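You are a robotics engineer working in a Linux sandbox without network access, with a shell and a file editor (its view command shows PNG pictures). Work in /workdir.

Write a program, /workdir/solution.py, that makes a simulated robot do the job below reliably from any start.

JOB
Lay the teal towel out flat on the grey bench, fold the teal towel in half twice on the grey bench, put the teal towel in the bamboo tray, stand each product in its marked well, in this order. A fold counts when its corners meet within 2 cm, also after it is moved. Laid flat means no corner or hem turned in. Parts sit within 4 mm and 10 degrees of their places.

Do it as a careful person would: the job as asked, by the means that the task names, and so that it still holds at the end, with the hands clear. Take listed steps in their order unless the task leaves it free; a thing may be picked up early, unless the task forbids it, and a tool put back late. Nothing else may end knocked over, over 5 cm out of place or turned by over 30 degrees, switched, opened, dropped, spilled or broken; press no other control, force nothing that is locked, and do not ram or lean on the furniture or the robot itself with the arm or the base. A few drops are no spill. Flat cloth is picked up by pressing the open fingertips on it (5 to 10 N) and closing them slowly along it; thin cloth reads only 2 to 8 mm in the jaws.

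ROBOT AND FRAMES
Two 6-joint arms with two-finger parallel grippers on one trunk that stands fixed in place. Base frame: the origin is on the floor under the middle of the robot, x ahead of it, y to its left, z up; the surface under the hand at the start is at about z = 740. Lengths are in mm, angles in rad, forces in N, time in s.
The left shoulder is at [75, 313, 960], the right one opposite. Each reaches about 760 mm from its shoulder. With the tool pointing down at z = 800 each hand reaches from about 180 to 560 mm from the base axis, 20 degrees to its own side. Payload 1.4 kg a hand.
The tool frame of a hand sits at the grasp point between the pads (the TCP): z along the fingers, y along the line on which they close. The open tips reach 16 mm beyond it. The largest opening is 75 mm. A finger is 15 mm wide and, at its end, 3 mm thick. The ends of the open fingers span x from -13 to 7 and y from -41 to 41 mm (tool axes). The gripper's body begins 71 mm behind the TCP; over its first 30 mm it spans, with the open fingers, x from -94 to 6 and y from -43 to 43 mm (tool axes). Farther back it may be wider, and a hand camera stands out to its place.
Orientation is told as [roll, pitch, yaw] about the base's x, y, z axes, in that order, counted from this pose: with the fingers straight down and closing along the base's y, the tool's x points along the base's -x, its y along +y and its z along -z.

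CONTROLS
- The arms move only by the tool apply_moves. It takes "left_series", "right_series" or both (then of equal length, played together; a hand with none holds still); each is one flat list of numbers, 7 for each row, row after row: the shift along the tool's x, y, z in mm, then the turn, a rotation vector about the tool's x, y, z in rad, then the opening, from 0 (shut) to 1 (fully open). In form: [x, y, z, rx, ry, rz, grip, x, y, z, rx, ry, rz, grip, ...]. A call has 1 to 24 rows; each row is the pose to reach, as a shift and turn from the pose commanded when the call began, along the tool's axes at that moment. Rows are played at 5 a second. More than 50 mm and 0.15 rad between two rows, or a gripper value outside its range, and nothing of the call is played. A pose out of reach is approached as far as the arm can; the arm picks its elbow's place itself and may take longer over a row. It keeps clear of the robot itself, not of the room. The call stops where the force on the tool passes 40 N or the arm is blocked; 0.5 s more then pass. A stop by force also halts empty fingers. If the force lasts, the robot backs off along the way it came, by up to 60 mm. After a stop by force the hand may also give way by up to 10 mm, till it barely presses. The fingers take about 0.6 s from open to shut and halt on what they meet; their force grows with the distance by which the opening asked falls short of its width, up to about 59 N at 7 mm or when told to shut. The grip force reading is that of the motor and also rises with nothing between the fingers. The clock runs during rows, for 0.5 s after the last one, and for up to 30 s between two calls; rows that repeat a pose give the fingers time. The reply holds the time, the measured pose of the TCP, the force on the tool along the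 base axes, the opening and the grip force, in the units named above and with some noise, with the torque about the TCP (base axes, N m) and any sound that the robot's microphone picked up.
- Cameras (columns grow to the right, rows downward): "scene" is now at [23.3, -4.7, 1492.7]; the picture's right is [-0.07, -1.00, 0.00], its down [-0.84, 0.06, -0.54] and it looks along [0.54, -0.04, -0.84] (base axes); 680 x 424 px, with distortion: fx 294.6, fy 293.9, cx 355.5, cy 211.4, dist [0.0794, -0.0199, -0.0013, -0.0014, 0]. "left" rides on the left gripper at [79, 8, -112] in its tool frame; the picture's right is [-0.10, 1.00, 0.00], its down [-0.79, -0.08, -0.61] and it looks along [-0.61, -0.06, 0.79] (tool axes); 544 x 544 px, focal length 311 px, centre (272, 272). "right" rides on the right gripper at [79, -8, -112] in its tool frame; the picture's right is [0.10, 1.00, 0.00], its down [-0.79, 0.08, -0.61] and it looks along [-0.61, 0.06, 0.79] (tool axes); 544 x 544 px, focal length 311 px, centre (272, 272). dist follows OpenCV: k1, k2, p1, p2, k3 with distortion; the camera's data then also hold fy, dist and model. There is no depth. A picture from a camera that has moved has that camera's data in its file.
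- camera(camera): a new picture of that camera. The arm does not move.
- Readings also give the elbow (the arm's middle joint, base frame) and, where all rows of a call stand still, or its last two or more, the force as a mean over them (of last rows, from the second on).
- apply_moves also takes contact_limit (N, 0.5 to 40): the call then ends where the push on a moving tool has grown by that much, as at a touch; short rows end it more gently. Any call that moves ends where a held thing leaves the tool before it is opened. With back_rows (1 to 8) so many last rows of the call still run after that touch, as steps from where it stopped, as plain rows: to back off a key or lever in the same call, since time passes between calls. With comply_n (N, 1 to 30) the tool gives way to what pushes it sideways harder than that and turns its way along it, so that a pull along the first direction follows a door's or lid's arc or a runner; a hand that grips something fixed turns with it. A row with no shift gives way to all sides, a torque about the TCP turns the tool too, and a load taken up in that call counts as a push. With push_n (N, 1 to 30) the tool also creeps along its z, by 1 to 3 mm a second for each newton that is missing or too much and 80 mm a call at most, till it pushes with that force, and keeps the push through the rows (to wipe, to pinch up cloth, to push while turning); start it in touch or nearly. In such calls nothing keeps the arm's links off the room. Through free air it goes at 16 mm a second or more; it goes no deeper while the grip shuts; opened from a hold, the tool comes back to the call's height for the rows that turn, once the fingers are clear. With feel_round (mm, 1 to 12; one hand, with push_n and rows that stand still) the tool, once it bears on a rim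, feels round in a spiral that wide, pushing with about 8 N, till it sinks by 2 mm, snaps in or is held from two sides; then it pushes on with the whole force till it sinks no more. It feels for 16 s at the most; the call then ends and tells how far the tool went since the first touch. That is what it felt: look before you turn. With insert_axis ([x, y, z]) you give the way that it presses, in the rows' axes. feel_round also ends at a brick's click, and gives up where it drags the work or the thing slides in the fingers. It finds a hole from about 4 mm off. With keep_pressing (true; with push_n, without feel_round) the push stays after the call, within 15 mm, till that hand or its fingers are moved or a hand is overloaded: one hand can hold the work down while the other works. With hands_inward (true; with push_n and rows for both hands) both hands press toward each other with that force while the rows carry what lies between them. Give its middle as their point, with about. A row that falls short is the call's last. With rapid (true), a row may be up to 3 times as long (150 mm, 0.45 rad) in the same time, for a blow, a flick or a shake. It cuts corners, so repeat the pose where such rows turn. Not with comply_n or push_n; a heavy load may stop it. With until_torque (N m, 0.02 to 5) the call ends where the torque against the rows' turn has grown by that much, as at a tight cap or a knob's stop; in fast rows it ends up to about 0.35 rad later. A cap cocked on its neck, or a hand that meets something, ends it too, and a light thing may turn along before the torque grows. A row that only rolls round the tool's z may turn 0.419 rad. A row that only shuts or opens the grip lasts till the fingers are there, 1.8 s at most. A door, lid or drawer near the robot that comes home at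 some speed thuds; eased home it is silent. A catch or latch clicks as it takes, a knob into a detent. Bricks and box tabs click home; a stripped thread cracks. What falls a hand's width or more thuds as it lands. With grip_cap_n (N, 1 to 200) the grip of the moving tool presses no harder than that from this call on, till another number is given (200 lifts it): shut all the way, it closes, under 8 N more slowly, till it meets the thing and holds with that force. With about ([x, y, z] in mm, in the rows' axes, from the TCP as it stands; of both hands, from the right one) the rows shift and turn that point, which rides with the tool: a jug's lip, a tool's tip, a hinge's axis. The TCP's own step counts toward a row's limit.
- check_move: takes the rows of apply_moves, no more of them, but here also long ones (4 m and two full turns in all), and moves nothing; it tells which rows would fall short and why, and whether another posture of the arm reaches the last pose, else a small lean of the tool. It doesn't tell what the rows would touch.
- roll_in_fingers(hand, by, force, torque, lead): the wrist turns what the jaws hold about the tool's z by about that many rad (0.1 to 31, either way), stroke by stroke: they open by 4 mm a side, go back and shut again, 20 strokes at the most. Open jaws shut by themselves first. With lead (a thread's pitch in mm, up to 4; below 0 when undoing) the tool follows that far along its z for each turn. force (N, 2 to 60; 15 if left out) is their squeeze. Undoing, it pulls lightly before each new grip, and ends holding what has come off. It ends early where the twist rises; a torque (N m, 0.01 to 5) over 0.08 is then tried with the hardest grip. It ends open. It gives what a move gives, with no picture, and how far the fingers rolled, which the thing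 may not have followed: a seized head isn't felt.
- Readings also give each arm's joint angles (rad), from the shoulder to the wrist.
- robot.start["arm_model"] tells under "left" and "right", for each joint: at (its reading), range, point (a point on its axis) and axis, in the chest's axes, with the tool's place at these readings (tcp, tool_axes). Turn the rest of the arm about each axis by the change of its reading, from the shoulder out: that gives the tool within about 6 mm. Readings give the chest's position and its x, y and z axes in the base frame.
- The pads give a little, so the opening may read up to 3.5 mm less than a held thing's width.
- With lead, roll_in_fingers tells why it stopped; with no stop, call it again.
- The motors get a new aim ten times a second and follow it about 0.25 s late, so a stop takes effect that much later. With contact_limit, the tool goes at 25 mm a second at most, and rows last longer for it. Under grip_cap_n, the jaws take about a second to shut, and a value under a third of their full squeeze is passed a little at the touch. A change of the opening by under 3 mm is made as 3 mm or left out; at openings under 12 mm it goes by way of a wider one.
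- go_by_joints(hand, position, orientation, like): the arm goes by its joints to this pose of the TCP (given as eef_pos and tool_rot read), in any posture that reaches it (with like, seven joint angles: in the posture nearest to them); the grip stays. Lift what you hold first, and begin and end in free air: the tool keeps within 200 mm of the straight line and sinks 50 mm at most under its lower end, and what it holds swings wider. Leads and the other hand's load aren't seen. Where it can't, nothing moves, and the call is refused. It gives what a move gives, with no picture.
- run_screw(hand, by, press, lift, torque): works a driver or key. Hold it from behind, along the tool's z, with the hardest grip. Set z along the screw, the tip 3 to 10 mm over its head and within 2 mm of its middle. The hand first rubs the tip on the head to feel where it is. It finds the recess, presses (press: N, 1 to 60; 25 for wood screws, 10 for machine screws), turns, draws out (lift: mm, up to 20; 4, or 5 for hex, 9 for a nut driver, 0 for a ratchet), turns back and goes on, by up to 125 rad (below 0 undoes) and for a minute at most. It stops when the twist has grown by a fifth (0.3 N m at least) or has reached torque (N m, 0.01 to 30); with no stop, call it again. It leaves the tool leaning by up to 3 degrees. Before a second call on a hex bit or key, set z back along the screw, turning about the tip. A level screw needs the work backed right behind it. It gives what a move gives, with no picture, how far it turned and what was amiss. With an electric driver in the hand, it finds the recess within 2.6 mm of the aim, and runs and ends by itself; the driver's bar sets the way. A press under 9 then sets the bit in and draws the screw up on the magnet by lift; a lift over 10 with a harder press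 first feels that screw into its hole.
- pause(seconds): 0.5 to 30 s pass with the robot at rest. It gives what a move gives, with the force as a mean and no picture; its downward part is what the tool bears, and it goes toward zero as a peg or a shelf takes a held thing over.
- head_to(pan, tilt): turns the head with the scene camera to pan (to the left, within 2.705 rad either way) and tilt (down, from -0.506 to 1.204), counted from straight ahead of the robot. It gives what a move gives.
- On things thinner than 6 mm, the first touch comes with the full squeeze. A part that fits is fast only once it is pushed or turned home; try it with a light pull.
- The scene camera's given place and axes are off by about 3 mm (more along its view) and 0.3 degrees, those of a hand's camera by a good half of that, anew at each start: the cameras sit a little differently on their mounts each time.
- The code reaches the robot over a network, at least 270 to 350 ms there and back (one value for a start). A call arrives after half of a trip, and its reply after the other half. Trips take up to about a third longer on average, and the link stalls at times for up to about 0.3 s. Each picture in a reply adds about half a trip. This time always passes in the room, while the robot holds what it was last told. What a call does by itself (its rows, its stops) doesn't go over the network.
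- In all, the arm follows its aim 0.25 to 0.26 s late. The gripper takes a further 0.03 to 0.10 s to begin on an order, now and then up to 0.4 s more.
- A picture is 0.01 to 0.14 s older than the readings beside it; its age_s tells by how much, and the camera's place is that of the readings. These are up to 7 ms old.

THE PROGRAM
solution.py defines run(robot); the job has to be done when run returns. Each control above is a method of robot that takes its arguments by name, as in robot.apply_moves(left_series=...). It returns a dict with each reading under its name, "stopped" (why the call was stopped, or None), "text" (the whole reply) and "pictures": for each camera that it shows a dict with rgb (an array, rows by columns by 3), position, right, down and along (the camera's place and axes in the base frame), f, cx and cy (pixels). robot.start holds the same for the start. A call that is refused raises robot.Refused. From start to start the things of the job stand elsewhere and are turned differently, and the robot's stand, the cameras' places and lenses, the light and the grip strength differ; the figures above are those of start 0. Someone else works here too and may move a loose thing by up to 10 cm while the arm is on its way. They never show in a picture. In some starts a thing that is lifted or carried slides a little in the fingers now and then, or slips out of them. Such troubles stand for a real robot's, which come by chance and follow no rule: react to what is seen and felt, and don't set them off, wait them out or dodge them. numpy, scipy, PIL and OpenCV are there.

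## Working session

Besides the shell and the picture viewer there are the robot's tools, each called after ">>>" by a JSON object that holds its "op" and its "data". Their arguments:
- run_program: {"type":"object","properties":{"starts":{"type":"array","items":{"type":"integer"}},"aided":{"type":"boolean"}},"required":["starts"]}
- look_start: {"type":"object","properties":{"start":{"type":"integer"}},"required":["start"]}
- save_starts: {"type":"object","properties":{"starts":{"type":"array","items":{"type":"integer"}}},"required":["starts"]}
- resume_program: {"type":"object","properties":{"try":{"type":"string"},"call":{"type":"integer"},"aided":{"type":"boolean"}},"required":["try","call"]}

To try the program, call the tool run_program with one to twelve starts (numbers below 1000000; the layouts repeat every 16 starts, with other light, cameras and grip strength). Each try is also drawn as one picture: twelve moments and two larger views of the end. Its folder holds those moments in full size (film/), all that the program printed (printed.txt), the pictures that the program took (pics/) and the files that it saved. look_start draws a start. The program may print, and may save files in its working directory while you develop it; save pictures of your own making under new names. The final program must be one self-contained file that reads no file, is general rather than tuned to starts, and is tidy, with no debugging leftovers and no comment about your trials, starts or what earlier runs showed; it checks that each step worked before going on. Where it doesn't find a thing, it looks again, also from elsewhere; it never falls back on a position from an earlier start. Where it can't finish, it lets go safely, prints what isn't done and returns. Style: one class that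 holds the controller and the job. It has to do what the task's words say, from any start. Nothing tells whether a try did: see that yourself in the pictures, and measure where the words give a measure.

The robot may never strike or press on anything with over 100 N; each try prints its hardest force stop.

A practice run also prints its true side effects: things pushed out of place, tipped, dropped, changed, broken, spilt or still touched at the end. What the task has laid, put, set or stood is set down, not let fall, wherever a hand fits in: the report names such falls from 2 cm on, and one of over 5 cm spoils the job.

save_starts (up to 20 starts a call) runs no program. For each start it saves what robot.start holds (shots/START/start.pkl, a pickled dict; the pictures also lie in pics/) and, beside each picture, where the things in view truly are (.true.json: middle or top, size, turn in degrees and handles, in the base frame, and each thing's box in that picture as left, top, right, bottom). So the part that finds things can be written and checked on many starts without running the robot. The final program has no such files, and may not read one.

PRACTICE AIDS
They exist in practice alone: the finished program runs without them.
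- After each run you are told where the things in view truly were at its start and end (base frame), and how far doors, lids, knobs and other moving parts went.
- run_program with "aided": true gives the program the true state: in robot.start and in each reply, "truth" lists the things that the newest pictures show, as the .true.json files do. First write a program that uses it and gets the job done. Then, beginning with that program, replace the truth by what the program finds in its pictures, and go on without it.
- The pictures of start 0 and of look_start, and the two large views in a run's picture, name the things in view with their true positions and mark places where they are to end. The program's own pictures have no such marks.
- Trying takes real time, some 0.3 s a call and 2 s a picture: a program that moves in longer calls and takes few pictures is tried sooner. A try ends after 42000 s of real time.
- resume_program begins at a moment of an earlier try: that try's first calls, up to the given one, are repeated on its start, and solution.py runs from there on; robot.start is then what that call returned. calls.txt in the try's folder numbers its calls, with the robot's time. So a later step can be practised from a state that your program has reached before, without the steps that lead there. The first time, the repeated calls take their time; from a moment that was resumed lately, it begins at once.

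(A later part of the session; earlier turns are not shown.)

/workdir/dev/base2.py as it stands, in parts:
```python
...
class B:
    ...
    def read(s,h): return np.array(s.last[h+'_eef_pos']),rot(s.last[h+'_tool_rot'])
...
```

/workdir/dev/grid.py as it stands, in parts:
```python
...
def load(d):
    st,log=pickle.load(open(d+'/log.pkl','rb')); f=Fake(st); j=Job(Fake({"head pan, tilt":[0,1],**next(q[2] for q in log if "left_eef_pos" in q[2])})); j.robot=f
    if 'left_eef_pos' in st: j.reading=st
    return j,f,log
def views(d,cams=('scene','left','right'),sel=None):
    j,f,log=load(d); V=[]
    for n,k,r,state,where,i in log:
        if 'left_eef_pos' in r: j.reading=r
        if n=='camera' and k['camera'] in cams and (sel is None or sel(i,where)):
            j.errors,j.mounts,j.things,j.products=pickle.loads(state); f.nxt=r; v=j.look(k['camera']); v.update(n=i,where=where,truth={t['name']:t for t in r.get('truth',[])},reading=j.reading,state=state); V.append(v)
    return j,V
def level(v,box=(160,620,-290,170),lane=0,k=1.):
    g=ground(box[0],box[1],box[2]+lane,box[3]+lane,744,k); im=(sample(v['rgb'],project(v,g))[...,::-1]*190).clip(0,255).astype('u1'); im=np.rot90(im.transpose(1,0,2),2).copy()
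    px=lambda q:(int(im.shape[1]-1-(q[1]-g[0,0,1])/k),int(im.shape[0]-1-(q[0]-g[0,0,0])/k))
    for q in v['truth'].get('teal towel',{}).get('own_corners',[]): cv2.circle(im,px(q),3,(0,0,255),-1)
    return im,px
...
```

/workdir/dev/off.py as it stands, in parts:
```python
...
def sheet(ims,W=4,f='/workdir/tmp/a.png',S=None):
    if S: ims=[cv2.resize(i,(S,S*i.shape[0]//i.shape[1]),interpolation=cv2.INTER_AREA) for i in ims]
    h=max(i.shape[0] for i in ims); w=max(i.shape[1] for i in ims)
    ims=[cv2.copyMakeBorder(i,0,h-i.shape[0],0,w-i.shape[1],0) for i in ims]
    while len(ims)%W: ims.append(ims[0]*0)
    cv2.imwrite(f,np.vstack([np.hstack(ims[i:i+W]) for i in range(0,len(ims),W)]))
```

View /workdir/tmp/a.png

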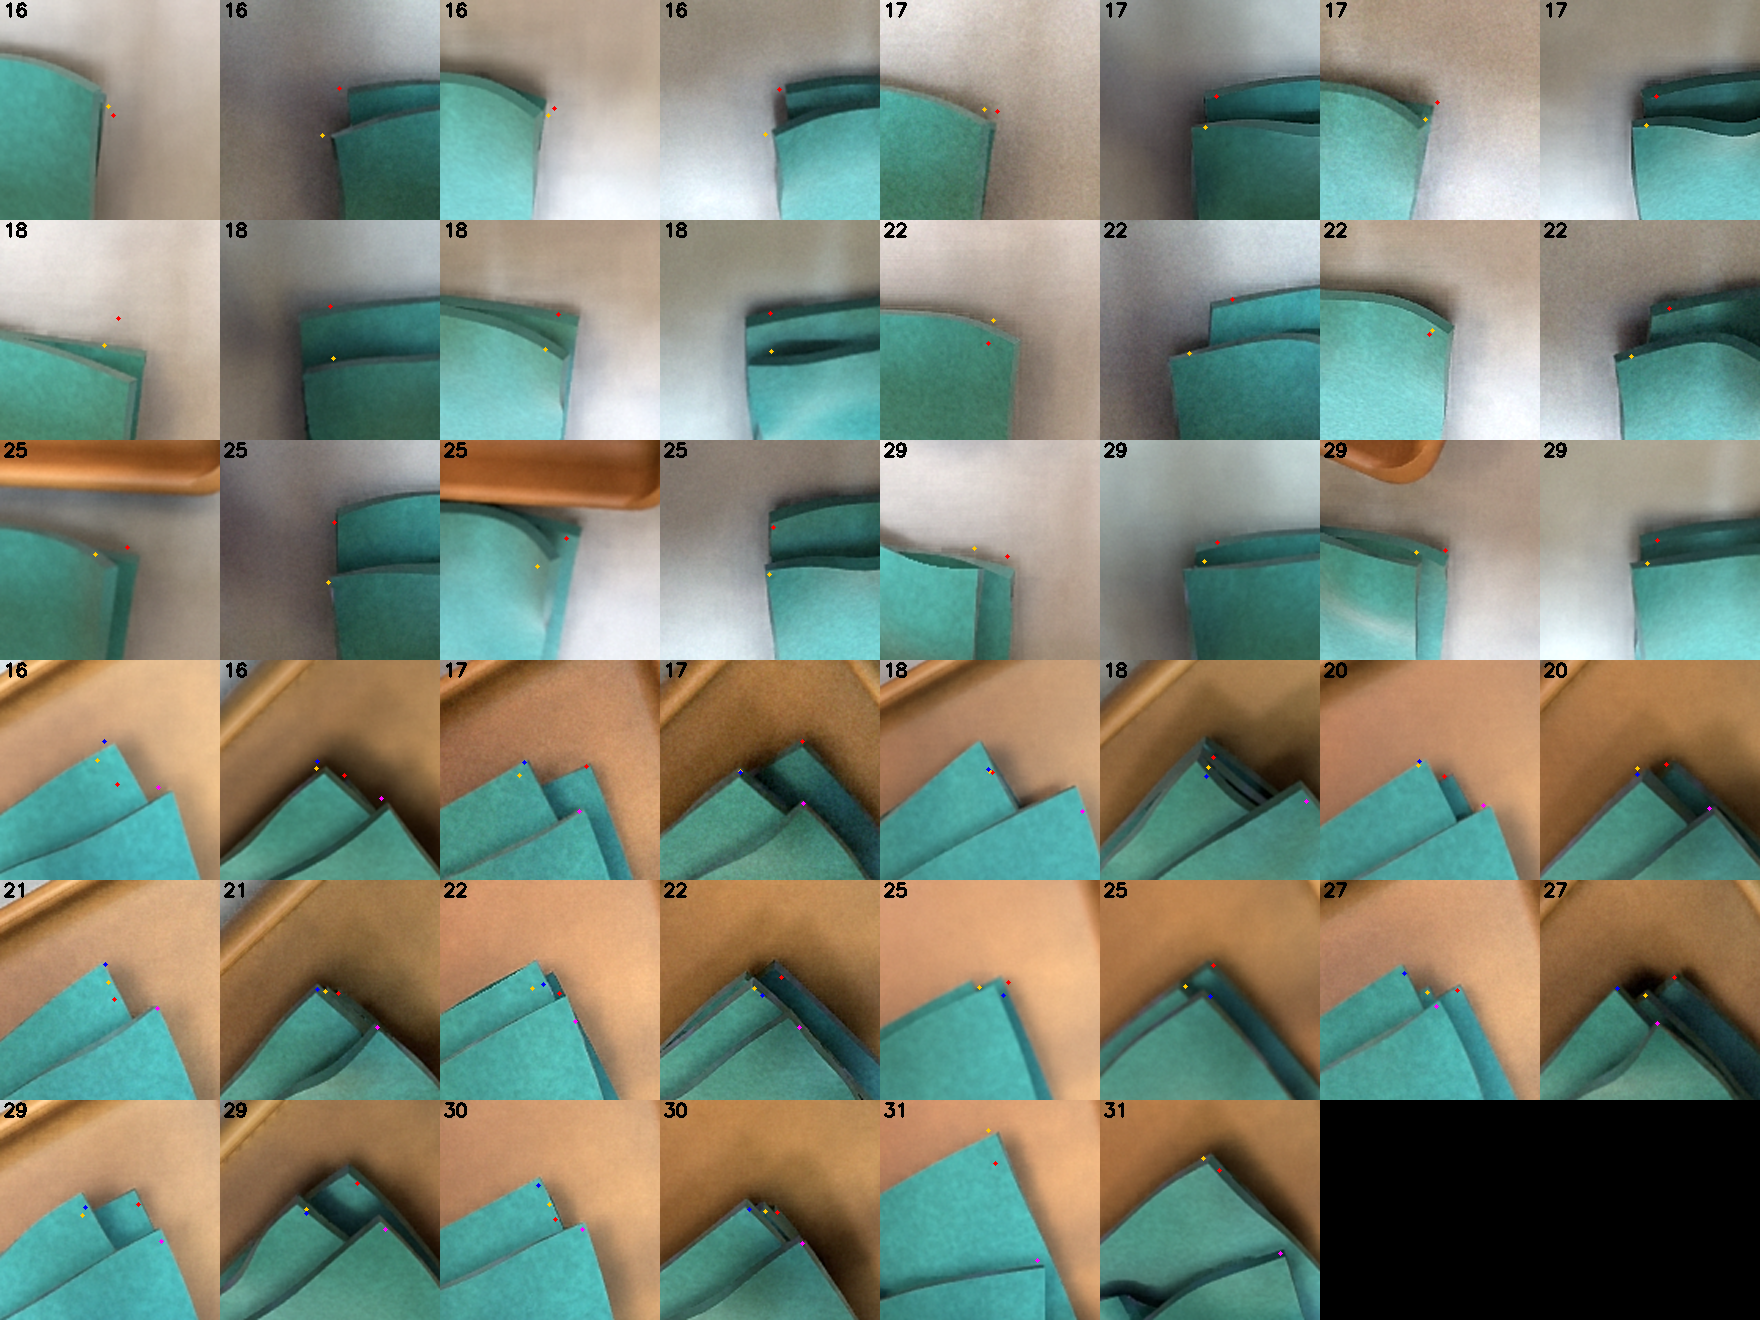

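```bash
cd /workdir; python3 - <<'E'
exec(open('/workdir/dev/grid.py').read().split("if __name__")[0])
ims=[]
for s in (25,31):
    S=pickle.load(open(f'/workdir/runs/062_start{s}/states.pkl','rb')); a,b=(S['turned'][0],S['stroked'][0]) if s==25 else (S['smooth'][0],S['f1'][0])
    j,V=views(f'/workdir/runs/062_start{s}',('left','scene'),lambda i,w:a<=i<=b)
    V=V[:7]; V+=V[-1:]*(7-len(V))
    for v in V:
        ims.append(level(v,box=(200,600,-240,160),lane=-40 if s==25 else 0)[0] if v['camera']=='scene' else (v['rgb'][...,::-1]*200).clip(0,255).astype('u1'))
sheet(ims,7,S=270)
E
awk '/MARK turned/{f=1} /MARK f2/{f=0} f' runs/062_start25/out.txt | grep -E 'pinch/take_edge/fold|cam left' | cut -c1-170;  awk '/MARK smooth/{f=1} /MARK f1/{f=0} f' runs/062_start31/out.txt | grep -E 'pinch/take_edge/fold|cam left|>>|^W' | cut -c1-170
```

```text
80 cam left look/take_edge/fold [[203, -59, 747], [199, -67, 763], [495, -31, 751], [507, -33, 745]] 763.0 0.51
83 192.3 pinch/take_edge/fold l tips [485.5 -71.5 751.8] err [12.2 -7.8 17. ] [-2.6 -2.5 -0.1] F [1.5, -0.3, 2.8] gap 3.7
83 192.3 pinch/take_edge/fold r tips [ 487.6 -163.2  750.3] err [ 7.   3.  15.8] [ 1.3 -1.1 -0.7] F [10.2, -1.2, 2.6] gap 4.4
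87 cam left look/fold/_run_code [[267, -47, 747], [263, -55, 763], [365, -61, 834], [480, -183, 749]] 847.0 0.34
90 cam left look/fold/_run_code [[267, -47, 747], [263, -55, 763], [302, -60, 803], [449, -176, 757]] 818.0 0.31
93 cam left look/fold/_run_code [[264, -45, 747], [259, -51, 760], [282, -63, 778], [434, -181, 770]] 798.0 0.29
38 cam left look/take_edge/fold [[234, -198, 754], [534, -195, 743], [549, 118, 743], [241, 103, 744]] 754.0 0.97
41 106.2 pinch/take_edge/fold l tips [515.6 101.9 743.2] err [ 9.9 -4.  13.2] [-1.2 -2.   0. ] F [6.9, -1.5, 4.2] gap 4.0
41 106.2 pinch/take_edge/fold r tips [ 516.4 -181.9  741.3] err [11.6 -0.3 11.4] [-0.  -2.4  0.2] F [-3.7, -1.1, 4.2] gap 4.0
45 cam left look/fold/_run_code [[278, -205, 751], [364, -211, 815], [375, 93, 810], [308, 105, 744]] 833.0 0.51
W left [302.2 100.6 744. ] None [ 68. -25.  70.] [19. 15.]
W right [ 277.7 -208.5  744. ] None [88. 12. 72.] [15. -0.]
48 cam left look/fold/_run_code [[278, -206, 751], [328, -215, 786], [358, 98, 779], [308, 105, 744]] 803.0 0.5
W left [305.3  98.5 744. ] None [ 49. -18.  39.] [19. 15.]
W right [ 281.2 -211.4  744. ] None [49. 11. 41.] [15. -0.]
51 cam left look/fold/_run_code [[277, -206, 752], [307, -217, 758], [344, 93, 758], [295, 104, 744]] 778.0 0.47
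W left [289.4  99.5 744. ] None [ 49. -26.  14.] [19. 15.]
W right [ 280.9 -220.9  744. ] None [29. 17. 11.] [15. -0.]
```

View /workdir/tmp/a.png

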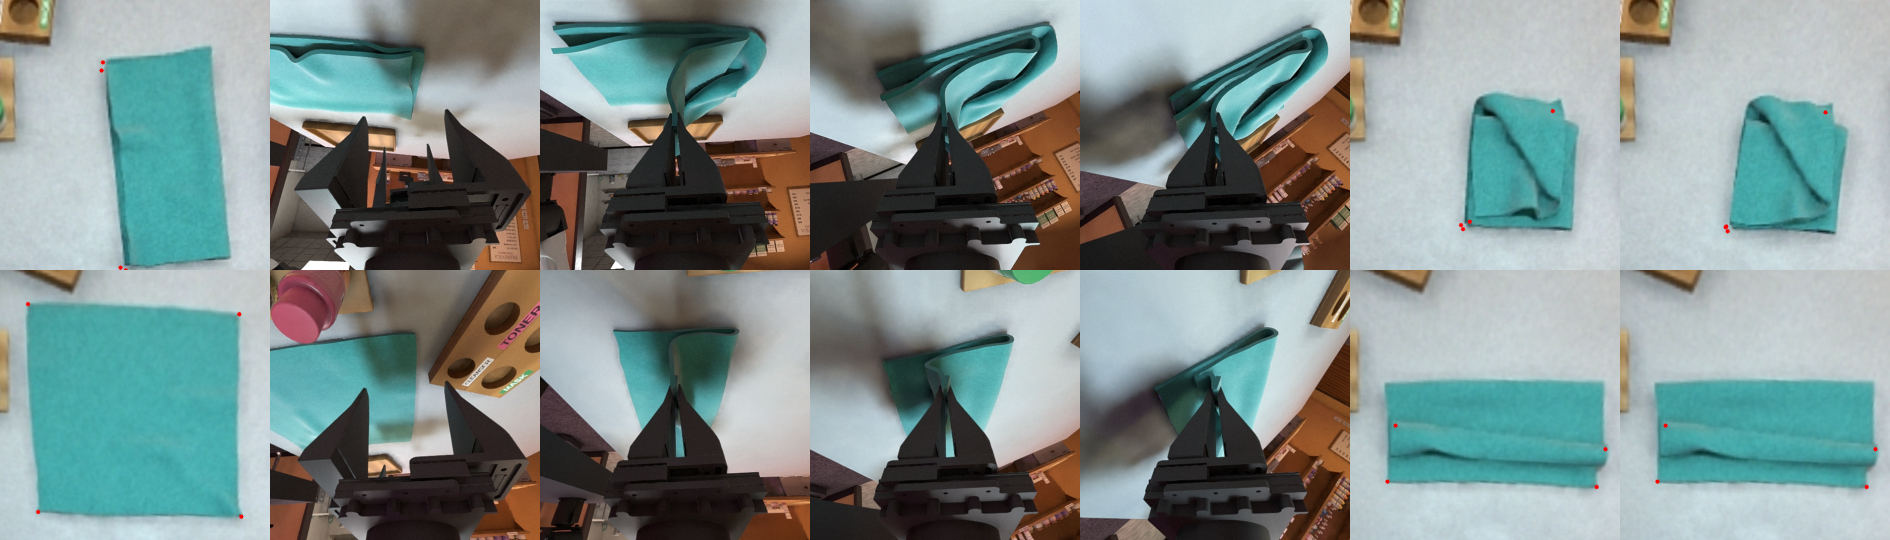

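```bash
cd /workdir; wc -l src/*; cat src/a_head.py src/b_arm.py
```

```text
  307 src/a_head.py
  165 src/b_arm.py
  289 src/c_see.py
   79 src/d_towel.py
  137 src/d_wares.py
  316 src/e_cloth.py
   64 src/f_wares.py
  225 src/g_place.py
 1582 total
"""Lay the towel flat, fold it twice, put it in the tray and stand the products in the caddy.

Lengths are in mm and angles in degrees, unless a name or comment says otherwise. A pose is a pair
(position, rotation matrix) in the base frame. The job thinks in true poses: the arms' joint offsets
are measured with the cameras first, and every command and reading is corrected for them.
"""
from functools import cache
from itertools import product

import cv2
import numpy as np
from scipy.ndimage import gaussian_filter1d, minimum_filter1d
from scipy.spatial.transform import Rotation

HANDS = ("left", "right")
SIDE = {"left": 1, "right": -1}
UP = np.array([0.0, 0.0, 1.0])
TOOL_DOWN = np.diag([-1.0, 1.0, -1.0])
TIP = 16.0          # the fingertips reach this far beyond the TCP
OPEN = 75.0
BENCH = 740.0
CLOTH = 745.0       # the top of one layer of towel
SAFE = 912.0        # from this height a hand and what it holds pass over the tallest product
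DECK = (155, 865)   # the robot's own deck ends at this x and this z
TOWEL = 315.0
CADDY_TOP = 760.0
WELL_FLOOR = 747.0
WOOD = np.array([0.80, 0.56, 0.31])  # colours are relative to the bench's grey

# Balls (x, y, z, radius) in the tool frame that cover the camera, the wrist and the gripper's body.
BALLS = np.array([[92, 0, -115, 20], [-44, 0, -166, 42], [-44, 0, -110, 42],
                  [-5, 28, -80, 18], [-5, -28, -80, 18], [-85, 28, -80, 18], [-85, -28, -80, 18]])

# By the number of layers: where a corner is pinched (along and across), the opening, the fingers' roll, how much
# that grows as they close, and their least tilt.
PINCHES = {1: (19, 16, 42, 5, 0, 0), 2: (13, 17, 54, 8, 14, 35), 4: (18, 76, 66, 14, 22, 0)}
# By the number of layers and the hand: how far short of the near corner the hand lets go, and how far inwards.
# The first fold is laid a little askew, as the outer layer loses that much on its longer way round the second.
FOLDS = {1: {"right": (30, -10), "left": (31, 2)}, 2: {"right": (28, -1), "left": (28, -12)}}

SPINS = range(-180, 180, 20)  # the grasps that are considered for a product
TILTS = (0, 10, 20, 30, 35, 40, 45, 50, 55, 60)
ANY_TILTS = range(-130, 131, 10)
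TIGHT = -10         # the least clearance of a grasp that is tried
NUDGES = ((0, 0), (-1.2, 0), (1.5, 0), (0, 0), (-3, 0), (3, 0), (0, 1.5), (0, -1.5))  # ahead and aside, try by try
GRIP = 30           # N
# The hand camera's views of things near the left arm and far from it: distance, yaw, tilt and roll.
NEAR_VIEWS = [(260, 70, 20, 0), (260, 0, 20, 0), (260, -70, 20, 0)]
FAR_VIEWS = [(280, -60, 20, 30), (340, 0, 35, 0), (280, 60, 20, -30)]

# Each product's radius and height, the radius of its cap and the cap's colour.
SHAPES = {
    "cleanser": (16, 88, 11.2, (1.15, 1.10, 1.05)),
    "toner": (14, 80, 9.8, (1.15, 0.60, 0.80)),
    "serum": (12, 66, 8.4, (1.00, 0.48, 0.16)),
    "mask": (21, 42, 20.7, (0.42, 0.90, 0.58)),
    "cream": (18, 40, 17.7, (0.60, 0.38, 0.80)),
    "eye gel": (9.5, 56, 6.6, (0.33, 0.53, 0.85)),
}

# Each product's well in the caddy's frame (x, y, radius) and the colour of the well's label.
WELLS = {
    "cleanser": (-64, 38.3, 17.2, (1.12, 1.06, 1.00)),
    "toner": (0, 38.3, 15.2, (0.95, 0.42, 0.52)),
    "serum": (64, 38.3, 13.2, (0.95, 0.40, 0.12)),
    "mask": (-64, -23.9, 22.2, (0.35, 0.75, 0.45)),
    "cream": (0, -23.9, 19.2, (0.60, 0.37, 0.72)),
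    "eye gel": (64, -23.9, 10.7, (0.30, 0.45, 0.75)),
}


# ------------------------------------------------------------------ geometry

def heading(angle):
    return np.array([np.cos(np.radians(angle)), np.sin(np.radians(angle)), 0.0])


def bearing(v):
    return np.degrees(np.arctan2(v[1], v[0]))


def unit(v):
    return v / np.maximum(np.linalg.norm(v, axis=-1, keepdims=True), 1e-9)


def at_height(p, z):
    return np.array([p[0], p[1], z], float)


def turn(vector):
    return Rotation.from_rotvec(vector).as_matrix()


def rotvec(R):
    return Rotation.from_matrix(R).as_rotvec()


def halfway(R, S):
    return turn(rotvec(S @ R.T) / 2) @ R


def swing(a, b):
    """The least rotation that takes the direction a to b."""
    return turn(unit(np.cross(a, b)) * np.arccos(np.clip(unit(a) @ unit(b), -1, 1)))


def wrapped(angle):
    return (angle + 180) % 360 - 180


def facing(yaw=0.0, tilt=0.0, roll=0.0):
    """A tool orientation. With a positive tilt the fingers point towards yaw, away from the camera."""
    return Rotation.from_euler("ZYX", [yaw, -tilt, roll], degrees=True).as_matrix() @ TOOL_DOWN


def leaning(R, towards, angle):
    """R with the fingers swung by angle towards a bearing."""
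    return turn(np.radians(angle) * heading(towards - 90)) @ R


def by_tips(p, R):
    """The pose that puts the middle of the fingertips at p."""
    return np.asarray(p, float) - TIP * R[:, 2], R


def in_base(tool, held):
    """A product's pose in the base frame, from the tool's pose and its own in the tool's frame."""
    p, R = tool
    return np.r_[p + R @ held[:3], R @ held[3:]]


def in_tool(tool, pose):
    p, R = tool
    return np.r_[(pose[:3] - p) @ R, pose[3:] @ R]


def arm_base(hand):
    return np.array([60.0, 300.0 * SIDE[hand], 960.0])


def arm_joints(hand, p, R):
    """A point on each joint's axis, the axes, the share of each of the arm's ten errors (six offsets and
    four gains) in each joint's angle, and the angle that is left to the nearest joint limit."""
    base = arm_base(hand)
    wrist = p - 166.5 * R[:, 2] - 44.3 * R[:, 0]
    out = heading(bearing(wrist - base))
    across = np.cross(UP, out)
    pitch = np.arctan2(R[:, 2] @ out, R[2, 2]) % (2 * np.pi)
    link = out * np.sin(pitch) + UP * np.cos(pitch)
    shoulder, knuckle = base + 20 * out, wrist - 73.8 * link
    span = knuckle - shoulder
    bend = np.arccos(np.clip((span @ span - 264 ** 2 - 252.2 ** 2) / (2 * 264 * 252.2), -1, 1))
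    lift = np.arctan2(span @ out, span[2]) - np.arctan2(252.2 * np.sin(bend), 264 + 252.2 * np.cos(bend))
    elbow = shoulder + 264 * (out * np.sin(lift) + UP * np.cos(lift))
    normal = np.cross(across, link)
    roll = np.arctan2(R[:, 0] @ np.cross(R[:, 2], normal), R[:, 0] @ normal)
    spare = min(1.536 - abs(pitch - lift - bend - 0.24), 2.06 - abs(roll), 2.8 - bend,
                (510 - np.linalg.norm(span)) / 150)
    gains = np.eye(6, 4) * [np.arctan2(out[1], out[0]), lift - 0.6, bend - 1.5, pitch - lift - bend - 0.8]
    return (np.array([base, shoulder, elbow, knuckle, wrist, wrist]),
            np.array([UP, across, across, across, -normal, R[:, 2]]), np.c_[np.eye(6), gains], np.degrees(spare))


def wrist_balls(hand, p, R):
    """Balls (x, y, z, radius) that cover the hand, the wrist and its motors."""
    pivots, axes, _, _ = arm_joints(hand, p, R)
    return np.r_[np.c_[BALLS[:, :3] @ R.T + p, BALLS[:, 3]],
                 [[*(pivots[4] + 72 * axes[4]), 40], [*pivots[3], 45], [*(0.7 * pivots[3] + 0.3 * pivots[2]), 40]]]


def hand_balls(opening):
    """Balls (x, y, z, radius) in the tool frame that cover the hand closely; the fingers' ends come first."""
    fingers = [(x, side * (opening / 2 + y), z, 2) for z, thick, back in
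               ((15, 2, -7), (0, 6, -22), (-16, 11, -40), (-32, 17, -59), (-50, 25, -80), (-70, 25, -80))
               for side in (-1, 1) for x in (5, back / 2, back) for y in (1, thick)]
    body = [(x, y, z, 12) for x in (-6, -44, -82) for y in (-31, -10, 10, 31) for z in (-83, -105)]
    return np.r_[fingers, body, [(x, 0, -108, 12) for x in (15, 35, 55)], BALLS[:3]]


def project(view, points):
    """Pixels of points; points behind the camera land far outside the picture."""
    x, y, z = np.moveaxis((np.asarray(points, float) - view["eye"]) @ view["axes"], -1, 0)
    x, y = (np.where(z > 10, v / np.maximum(z, 10), 9).clip(-2, 2) for v in (x, y))
    k1, k2, p1, p2 = view["dist"][:4]
    r = x * x + y * y
    s = 1 + k1 * r + k2 * r * np.minimum(r, 2.5)
    return np.stack([x * s + 2 * p1 * x * y + p2 * (r + 2 * x * x),
                     y * s + 2 * p2 * x * y + p1 * (r + 2 * y * y)], -1) * view["focal"] + view["centre"]


def locate(view, pixels, z):
    """The points at height z that show at these pixels."""
    aim = (np.asarray(pixels, float) - view["centre"]) / view["focal"]
    ray = aim.copy()
    for _ in range(8):
        points = view["eye"] + 100 * np.concatenate([ray, np.ones_like(ray[..., :1])], -1) @ view["axes"].T
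        ray += aim - (project(view, points) - view["centre"]) / view["focal"]
    rays = points - view["eye"]
    return view["eye"] + rays * ((z - view["eye"][2]) / np.minimum(rays[..., 2], -1e-6))[..., None]


def sample(image, pixels, outside=0):
    """Image values at an array of pixels with two leading dimensions."""
    return cv2.remap(image, pixels.astype("f4"), None, cv2.INTER_LINEAR, borderValue=(outside,) * 3)


def ground(x0, x1, y0, y1, z, step):
    """A level grid of points: its columns run along x and its rows along y."""
    x, y = np.meshgrid(np.arange(x0, x1, step), np.arange(y0, y1, step))
    return np.dstack([x, y, np.full(x.shape, z)]).astype(float)


def placed(pose, points):
    """Points of a thing's own frame in the base frame; its pose is (x, y, yaw)."""
    return np.asarray(points, float) @ turn(np.radians(pose[2]) * UP).T + at_height(pose, 0)


# ------------------------------------------------------------------ edge models
# An edge model is a list of (candidates, normal, contrast, coarse). Of the candidate points the one that lies
# outermost in a picture makes the edge; contrast weighs the colour step that is met going along the normal.

def box_edges(half, profile, contrast, spacing, margin, coarse=True, centre=(0, 0), sides=(0, 90, 180, 270)):
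    edges = []
    for angle in sides:
        normal, along = heading(angle), heading(angle + 90)
        reach, length = abs(normal[:2] @ half), abs(along[:2] @ half) - margin
        for t in np.linspace(-length, length, max(3, int(2 * length / spacing))):
            points = [at_height(centre, z) + (reach + out) * normal + t * along for out, z in profile]
            edges.append(((points * 3)[:3], normal, contrast, coarse))
    return edges


def caddy_edges():
    edges = box_edges((100, 65), [(0, BENCH), (0, CADDY_TOP)], (-0.6, 0, 1), 8, 6)
    for x, y, radius, colour in WELLS.values():
        for normal in map(heading, range(0, 360, 12)):
            edges.append(([(x, y, CADDY_TOP) + radius * normal] * 3, normal, (1, 0.7, 0.3), False))
        edges += box_edges((25.2, 5.8), [(0, CADDY_TOP)], unit(WOOD - colour), 6, 3, False, (x, label_row(y)))
    return edges


def label_row(well_y):
    return 13.8 if well_y > 0 else -54.9


def product_model(name):
    """A product as seen from the side, with x across, y towards the camera and z along its axis from its middle:
    points on its edges, the edges' directions, the end face that each needs in view, and points in its cap."""
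    radius, height, cap, _ = SHAPES[name]
    top = height / 2
    edges = [((side * (radius if z < top - 21 else cap), 0, z), UP, 0)
             for side in (-1, 1) for z in np.r_[np.linspace(5 - top, top - 24, 5), top - 13, top - 5]]
    for angle in range(15, 360, 30):
        edges.append((cap * heading(angle) + top * UP, heading(angle + 90), angle > 180))
    for angle in range(30, 360, 60):
        edges.append(((radius - 0.7) * heading(angle) - top * UP, heading(angle + 90), -(angle > 180)))
    inside = [(x * cap, y * cap, top + z) for x, y, z in ((0, 0.3, -2), (-0.6, 0, -4), (0.6, 0, -4), (0, 1, -8))]
    return *(np.array(column, float) for column in zip(*edges)), np.array(inside)


def product_outline(name, pose, eye):
    """Points on a product's exact outline as seen from the eye, the outline's normals there, and each point's
    part: 0 for the sides, 1 for the foot and 2 for the cap's end."""
    radius, height, cap, _ = SHAPES[name]
    axis = unit(pose[3:])
    across = unit(np.cross(eye - pose[:3], axis))
    towards = np.cross(axis, across)
    z = np.r_[3:height - 24:2, height - 11:height - 1:2][:, None]
    r = np.where(z < height - 24, radius, cap)
    sine = (r / ((eye - pose[:3]) @ towards)).clip(0, 1)
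    normals = [sine * towards + side * np.sqrt(1 - sine ** 2) * across for side in (-1, 1)]
    points = [pose[:3] + (z - height / 2) * axis + r * normal for normal in normals]
    angles = np.radians(np.arange(4, 360, 8))[:, None]
    out = np.cos(angles) * across + np.sin(angles) * towards
    for end, r, rounding in ((-axis, radius, 2.0), (axis, cap, 0.8)):
        rim = pose[:3] + (height / 2 - rounding) * end + (r - rounding) * out
        outermost = ((eye - rim) * out).sum(1) * ((eye - rim) @ end) < 0
        normal = unit(np.cross(np.cross(axis, out), eye - rim))
        normal *= np.sign((normal * (out + end)).sum(1, keepdims=True))
        points.append((rim + rounding * normal)[outermost])
        normals.append(normal[outermost])
    return np.concatenate(points), np.concatenate(normals), np.repeat([0, 0, 1, 2], list(map(len, points)))


def underside(name, poses):
    """The height of a product's lowest point."""
    x, y, z = unit(poses[..., 3:]).T
    return poses[..., 2] - SHAPES[name][1] / 2 * abs(z) - SHAPES[name][0] * np.hypot(x, y)


def righted(pose):
    """A product's pose, made upright if it nearly is."""
    return np.r_[pose[:3], UP] if pose[5] > 0.99 else pose


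def chroma(rgb):
    log = np.log(np.asarray(rgb, "f4") + 0.06)
    return log - log.mean(-1, keepdims=True)


EDGES = {name: [np.array(column) for column in zip(*edges)] for name, edges in {
    "bench": box_edges((425, 596), [(0, BENCH)], (-0.3, -0.3, -0.3), 12, 15),
    "tray": box_edges((120, 120), [(0, BENCH), (0, BENCH + 20), (-2, BENCH + 22)], (-0.6, 0, 1), 8, 16),
    "caddy": caddy_edges(),
}.items()}
FURNITURE = list(EDGES)


class Unfinished(Exception):
    """A step of the job can't be completed."""


class Job:
    """The controller of the two arms and the job that it does."""

    def __init__(self, robot):
        self.robot = robot
        self.reading = robot.start
        self.errors = {hand: np.zeros(10) for hand in HANDS}  # of the joints' readings, see arm_joints
        self.mounts = {camera: np.zeros(6) for camera in HANDS + ("scene",)}
        self.sent = {hand: self.read_pose(hand) for hand in HANDS}  # the commanded poses, in the readings' terms
        self.opening = {hand: OPEN for hand in HANDS}
        self.things = {}    # name: (x, y, yaw)
        self.products = {}  # name: middle and axis, as last seen
        self.stood = set()  # the products that are in their wells
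        self.head = robot.start["head pan, tilt"]
        self.taken_at = None  # where the left hand can set down the product that it holds
        self.lane = 0.0     # y of the middle of the free strip of bench in front of the robot

    # -------------------------------------------------------------- poses

    def read_pose(self, hand):
        angles = self.reading[hand + "_tool_rot"]
        return np.array(self.reading[hand + "_eef_pos"]), Rotation.from_euler("xyz", angles).as_matrix() @ TOOL_DOWN

    def true_pose(self, hand, p, R):
        """Where the tool truly is when it reads as (p, R)."""
        pivots, axes, shares, _ = arm_joints(hand, p, R)
        for pivot, twist in zip(pivots[::-1], turn(axes * (shares @ self.errors[hand])[:, None])[::-1]):
            p, R = pivot + twist @ (p - pivot), twist @ R
        return p, R

    def as_read(self, hand, p, R):
        """How the tool reads when it truly is at (p, R)."""
        read_p, read_R = p, R
        for _ in range(4):
            true_p, true_R = self.true_pose(hand, read_p, read_R)
            read_p, read_R = read_p + p - true_p, turn(rotvec(R @ true_R.T @ read_R))
        return read_p, read_R

    def pose(self, hand):
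        return self.true_pose(hand, *self.read_pose(hand))

    def aim(self, hand, shift=(0, 0, 0)):
        """The commanded pose, shifted."""
        p, R = self.true_pose(hand, *self.sent[hand])
        return p + shift, R

    def tips(self, hand):
        p, R = self.pose(hand)
        return p + TIP * R[:, 2]

    def gap(self, hand):
        return self.reading[hand + "_finger_gap"]

    def room(self, hand, p, R):
        """How well a pose keeps clear of the joint limits, the robot's deck and the bench; below zero it doesn't."""
        balls, radii = BALLS[:, :3] @ R.T + p, BALLS[:, 3]
        deck = np.maximum(balls[:, 0] - DECK[0], balls[:, 2] - DECK[1]) - radii
        return min(arm_joints(hand, *self.as_read(hand, p, R))[3], deck.min() / 2, (balls[:, 2] - radii - BENCH).min())

    def eased(self, hand, tips, R):
        """The pose with the fingertips at tips and, of the orientations near R that have room, the nearest."""
        out = bearing(np.asarray(tips) - arm_base(hand))
        best = (-np.inf, None)
        for twist, lean in sorted(product((0, 6, -6, 12, -12, 20, -20), (0, 7, -7, 14, -14, 21, 28, 36, 45)),
                                  key=np.linalg.norm):
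            pose = by_tips(tips, leaning(turn(np.radians(twist) * UP) @ R, out, lean))
            room = self.room(hand, *pose)
            if room > 3:
                return pose
            best = max(best, (room, pose), key=lambda option: option[0])
        return best[1]

    def station(self, spots):
        """Poses for the hands' (fingertips, orientation): eased, and leaning inwards if the wrists would meet."""
        for lean in range(0, 36, 5):
            middle = np.mean([tips for tips, _ in spots.values()], 0)
            poses = {hand: self.eased(hand, tips, leaning(R, bearing(middle - tips), lean))
                     for hand, (tips, R) in spots.items()}
            if len(poses) == 1:
                break
            a, b = (wrist_balls(hand, *self.as_read(hand, *pose)) for hand, pose in poses.items())
            if (np.linalg.norm(a[:, None, :3] - b[:, :3], axis=2) - a[:, 3:] - b[:, 3]).min() > 35:
                break
        return poses

    # -------------------------------------------------------------- moving

    def play(self, rows, **options):
        """Play each hand's rows of (position, rotation, opening in mm). Tells whether they all ran."""
        for first in range(0, len(next(iter(rows.values()))), 24):
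            series = {}
            for hand, own in rows.items():
                origin, frame = self.sent[hand]
                numbers = series[hand + "_series"] = []
                for p, R, self.opening[hand] in own[first:first + 24]:
                    p, R = self.sent[hand] = self.as_read(hand, p, R)
                    numbers += np.r_[(p - origin) @ frame, rotvec(frame.T @ R), self.opening[hand] / OPEN].tolist()
            self.reading = self.robot.apply_moves(**series, **options)
            ran = not self.reading["stopped"] and "out of reach" not in self.reading["text"]
            if not ran or "push_n" in options:
                self.sent.update({hand: self.read_pose(hand) for hand in rows})
            if not ran:
                return False
        return True

    def move(self, paths, step=40, opening=None, rest=1, **options):
        """Move the hands together, each through its list of poses, in rows of at most step mm."""
        rows = {hand: [self.aim(hand)] for hand in paths}
        for poses in zip(*paths.values()):
            legs = {hand: (*rows[hand][-1], p - rows[hand][-1][0], rotvec(R @ rows[hand][-1][1].T))
                    for hand, (p, R) in zip(paths, poses)}
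            count = 1 + int(max(max(np.linalg.norm(shift) / step, np.linalg.norm(twist) / 0.13)
                                for _, _, shift, twist in legs.values()))
            for hand, (p, R, shift, twist) in legs.items():
                rows[hand] += [(p + shift * i / count, turn(twist * i / count) @ R) for i in range(1, count + 1)]
        return self.play({hand: [(*pose, self.opening[hand] if opening is None else opening)
                                 for pose in own[1:] + own[-1:] * rest] for hand, own in rows.items()}, **options)

    def shift(self, hands, by, **options):
        return self.move({hand: [self.aim(hand, by)] for hand in hands}, **options)

    def carry(self, stations, **options):
        """Move through stations, each the (fingertips, orientation) of every hand that moves."""
        poses = [self.station(spots) for spots in stations]
        return self.move({hand: [pose[hand] for pose in poses] for hand in poses[0]}, **options)

    def travel(self, poses, **options):
        """Take the hands to these poses by a way that passes over everything on the bench. Where the arms are
        stopped, they back away from the robot and from each other and try again."""
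        for _ in range(3):
            stations = [{} for _ in range(6)]
            for hand, (p, R) in poses.items():
                start, start_R = self.aim(hand)
                start, end = start + TIP * start_R[:, 2], p + TIP * R[:, 2]
                middle_R = halfway(start_R, R)
                if np.linalg.norm(rotvec(R @ start_R.T)) > 2:  # the short way round may pass the wrist's stop
                    middle_R = facing(bearing((start + end) / 2 - arm_base(hand)), 20)
                turns = start_R, halfway(start_R, middle_R), middle_R, halfway(middle_R, R), R
                for station, tips, own_R in zip(stations, np.linspace(start, end, 5), turns):
                    station[hand] = at_height(tips, max(tips[2], SAFE - TIP)), own_R
                stations[-1][hand] = end, R
            self.carry(stations, **options)
            off = max(np.linalg.norm(self.tips(hand) - tips) for hand, (tips, _) in stations[-1].items())
            if 12 < off < 35:
                self.sent.update({hand: self.read_pose(hand) for hand in poses})
                self.carry(stations[-1:], **options)
            if off < 35:
                return True
            for hand in poses:
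                ahead = np.clip(340 - self.pose(hand)[0][0], -30, 45)
                self.shift([hand], (ahead, 15 * SIDE[hand], 25), step=15)
        return False

    def park(self, hands=HANDS):
        """Move the hands out of the scene camera's view of the bench."""
        places = {hand: np.array([260, 470 * SIDE[hand], 960]) for hand in hands}
        poses = {hand: (p, facing()) for hand, p in places.items() if np.linalg.norm(self.pose(hand)[0] - p) > 20}
        if poses:
            self.travel(poses, step=46)
```

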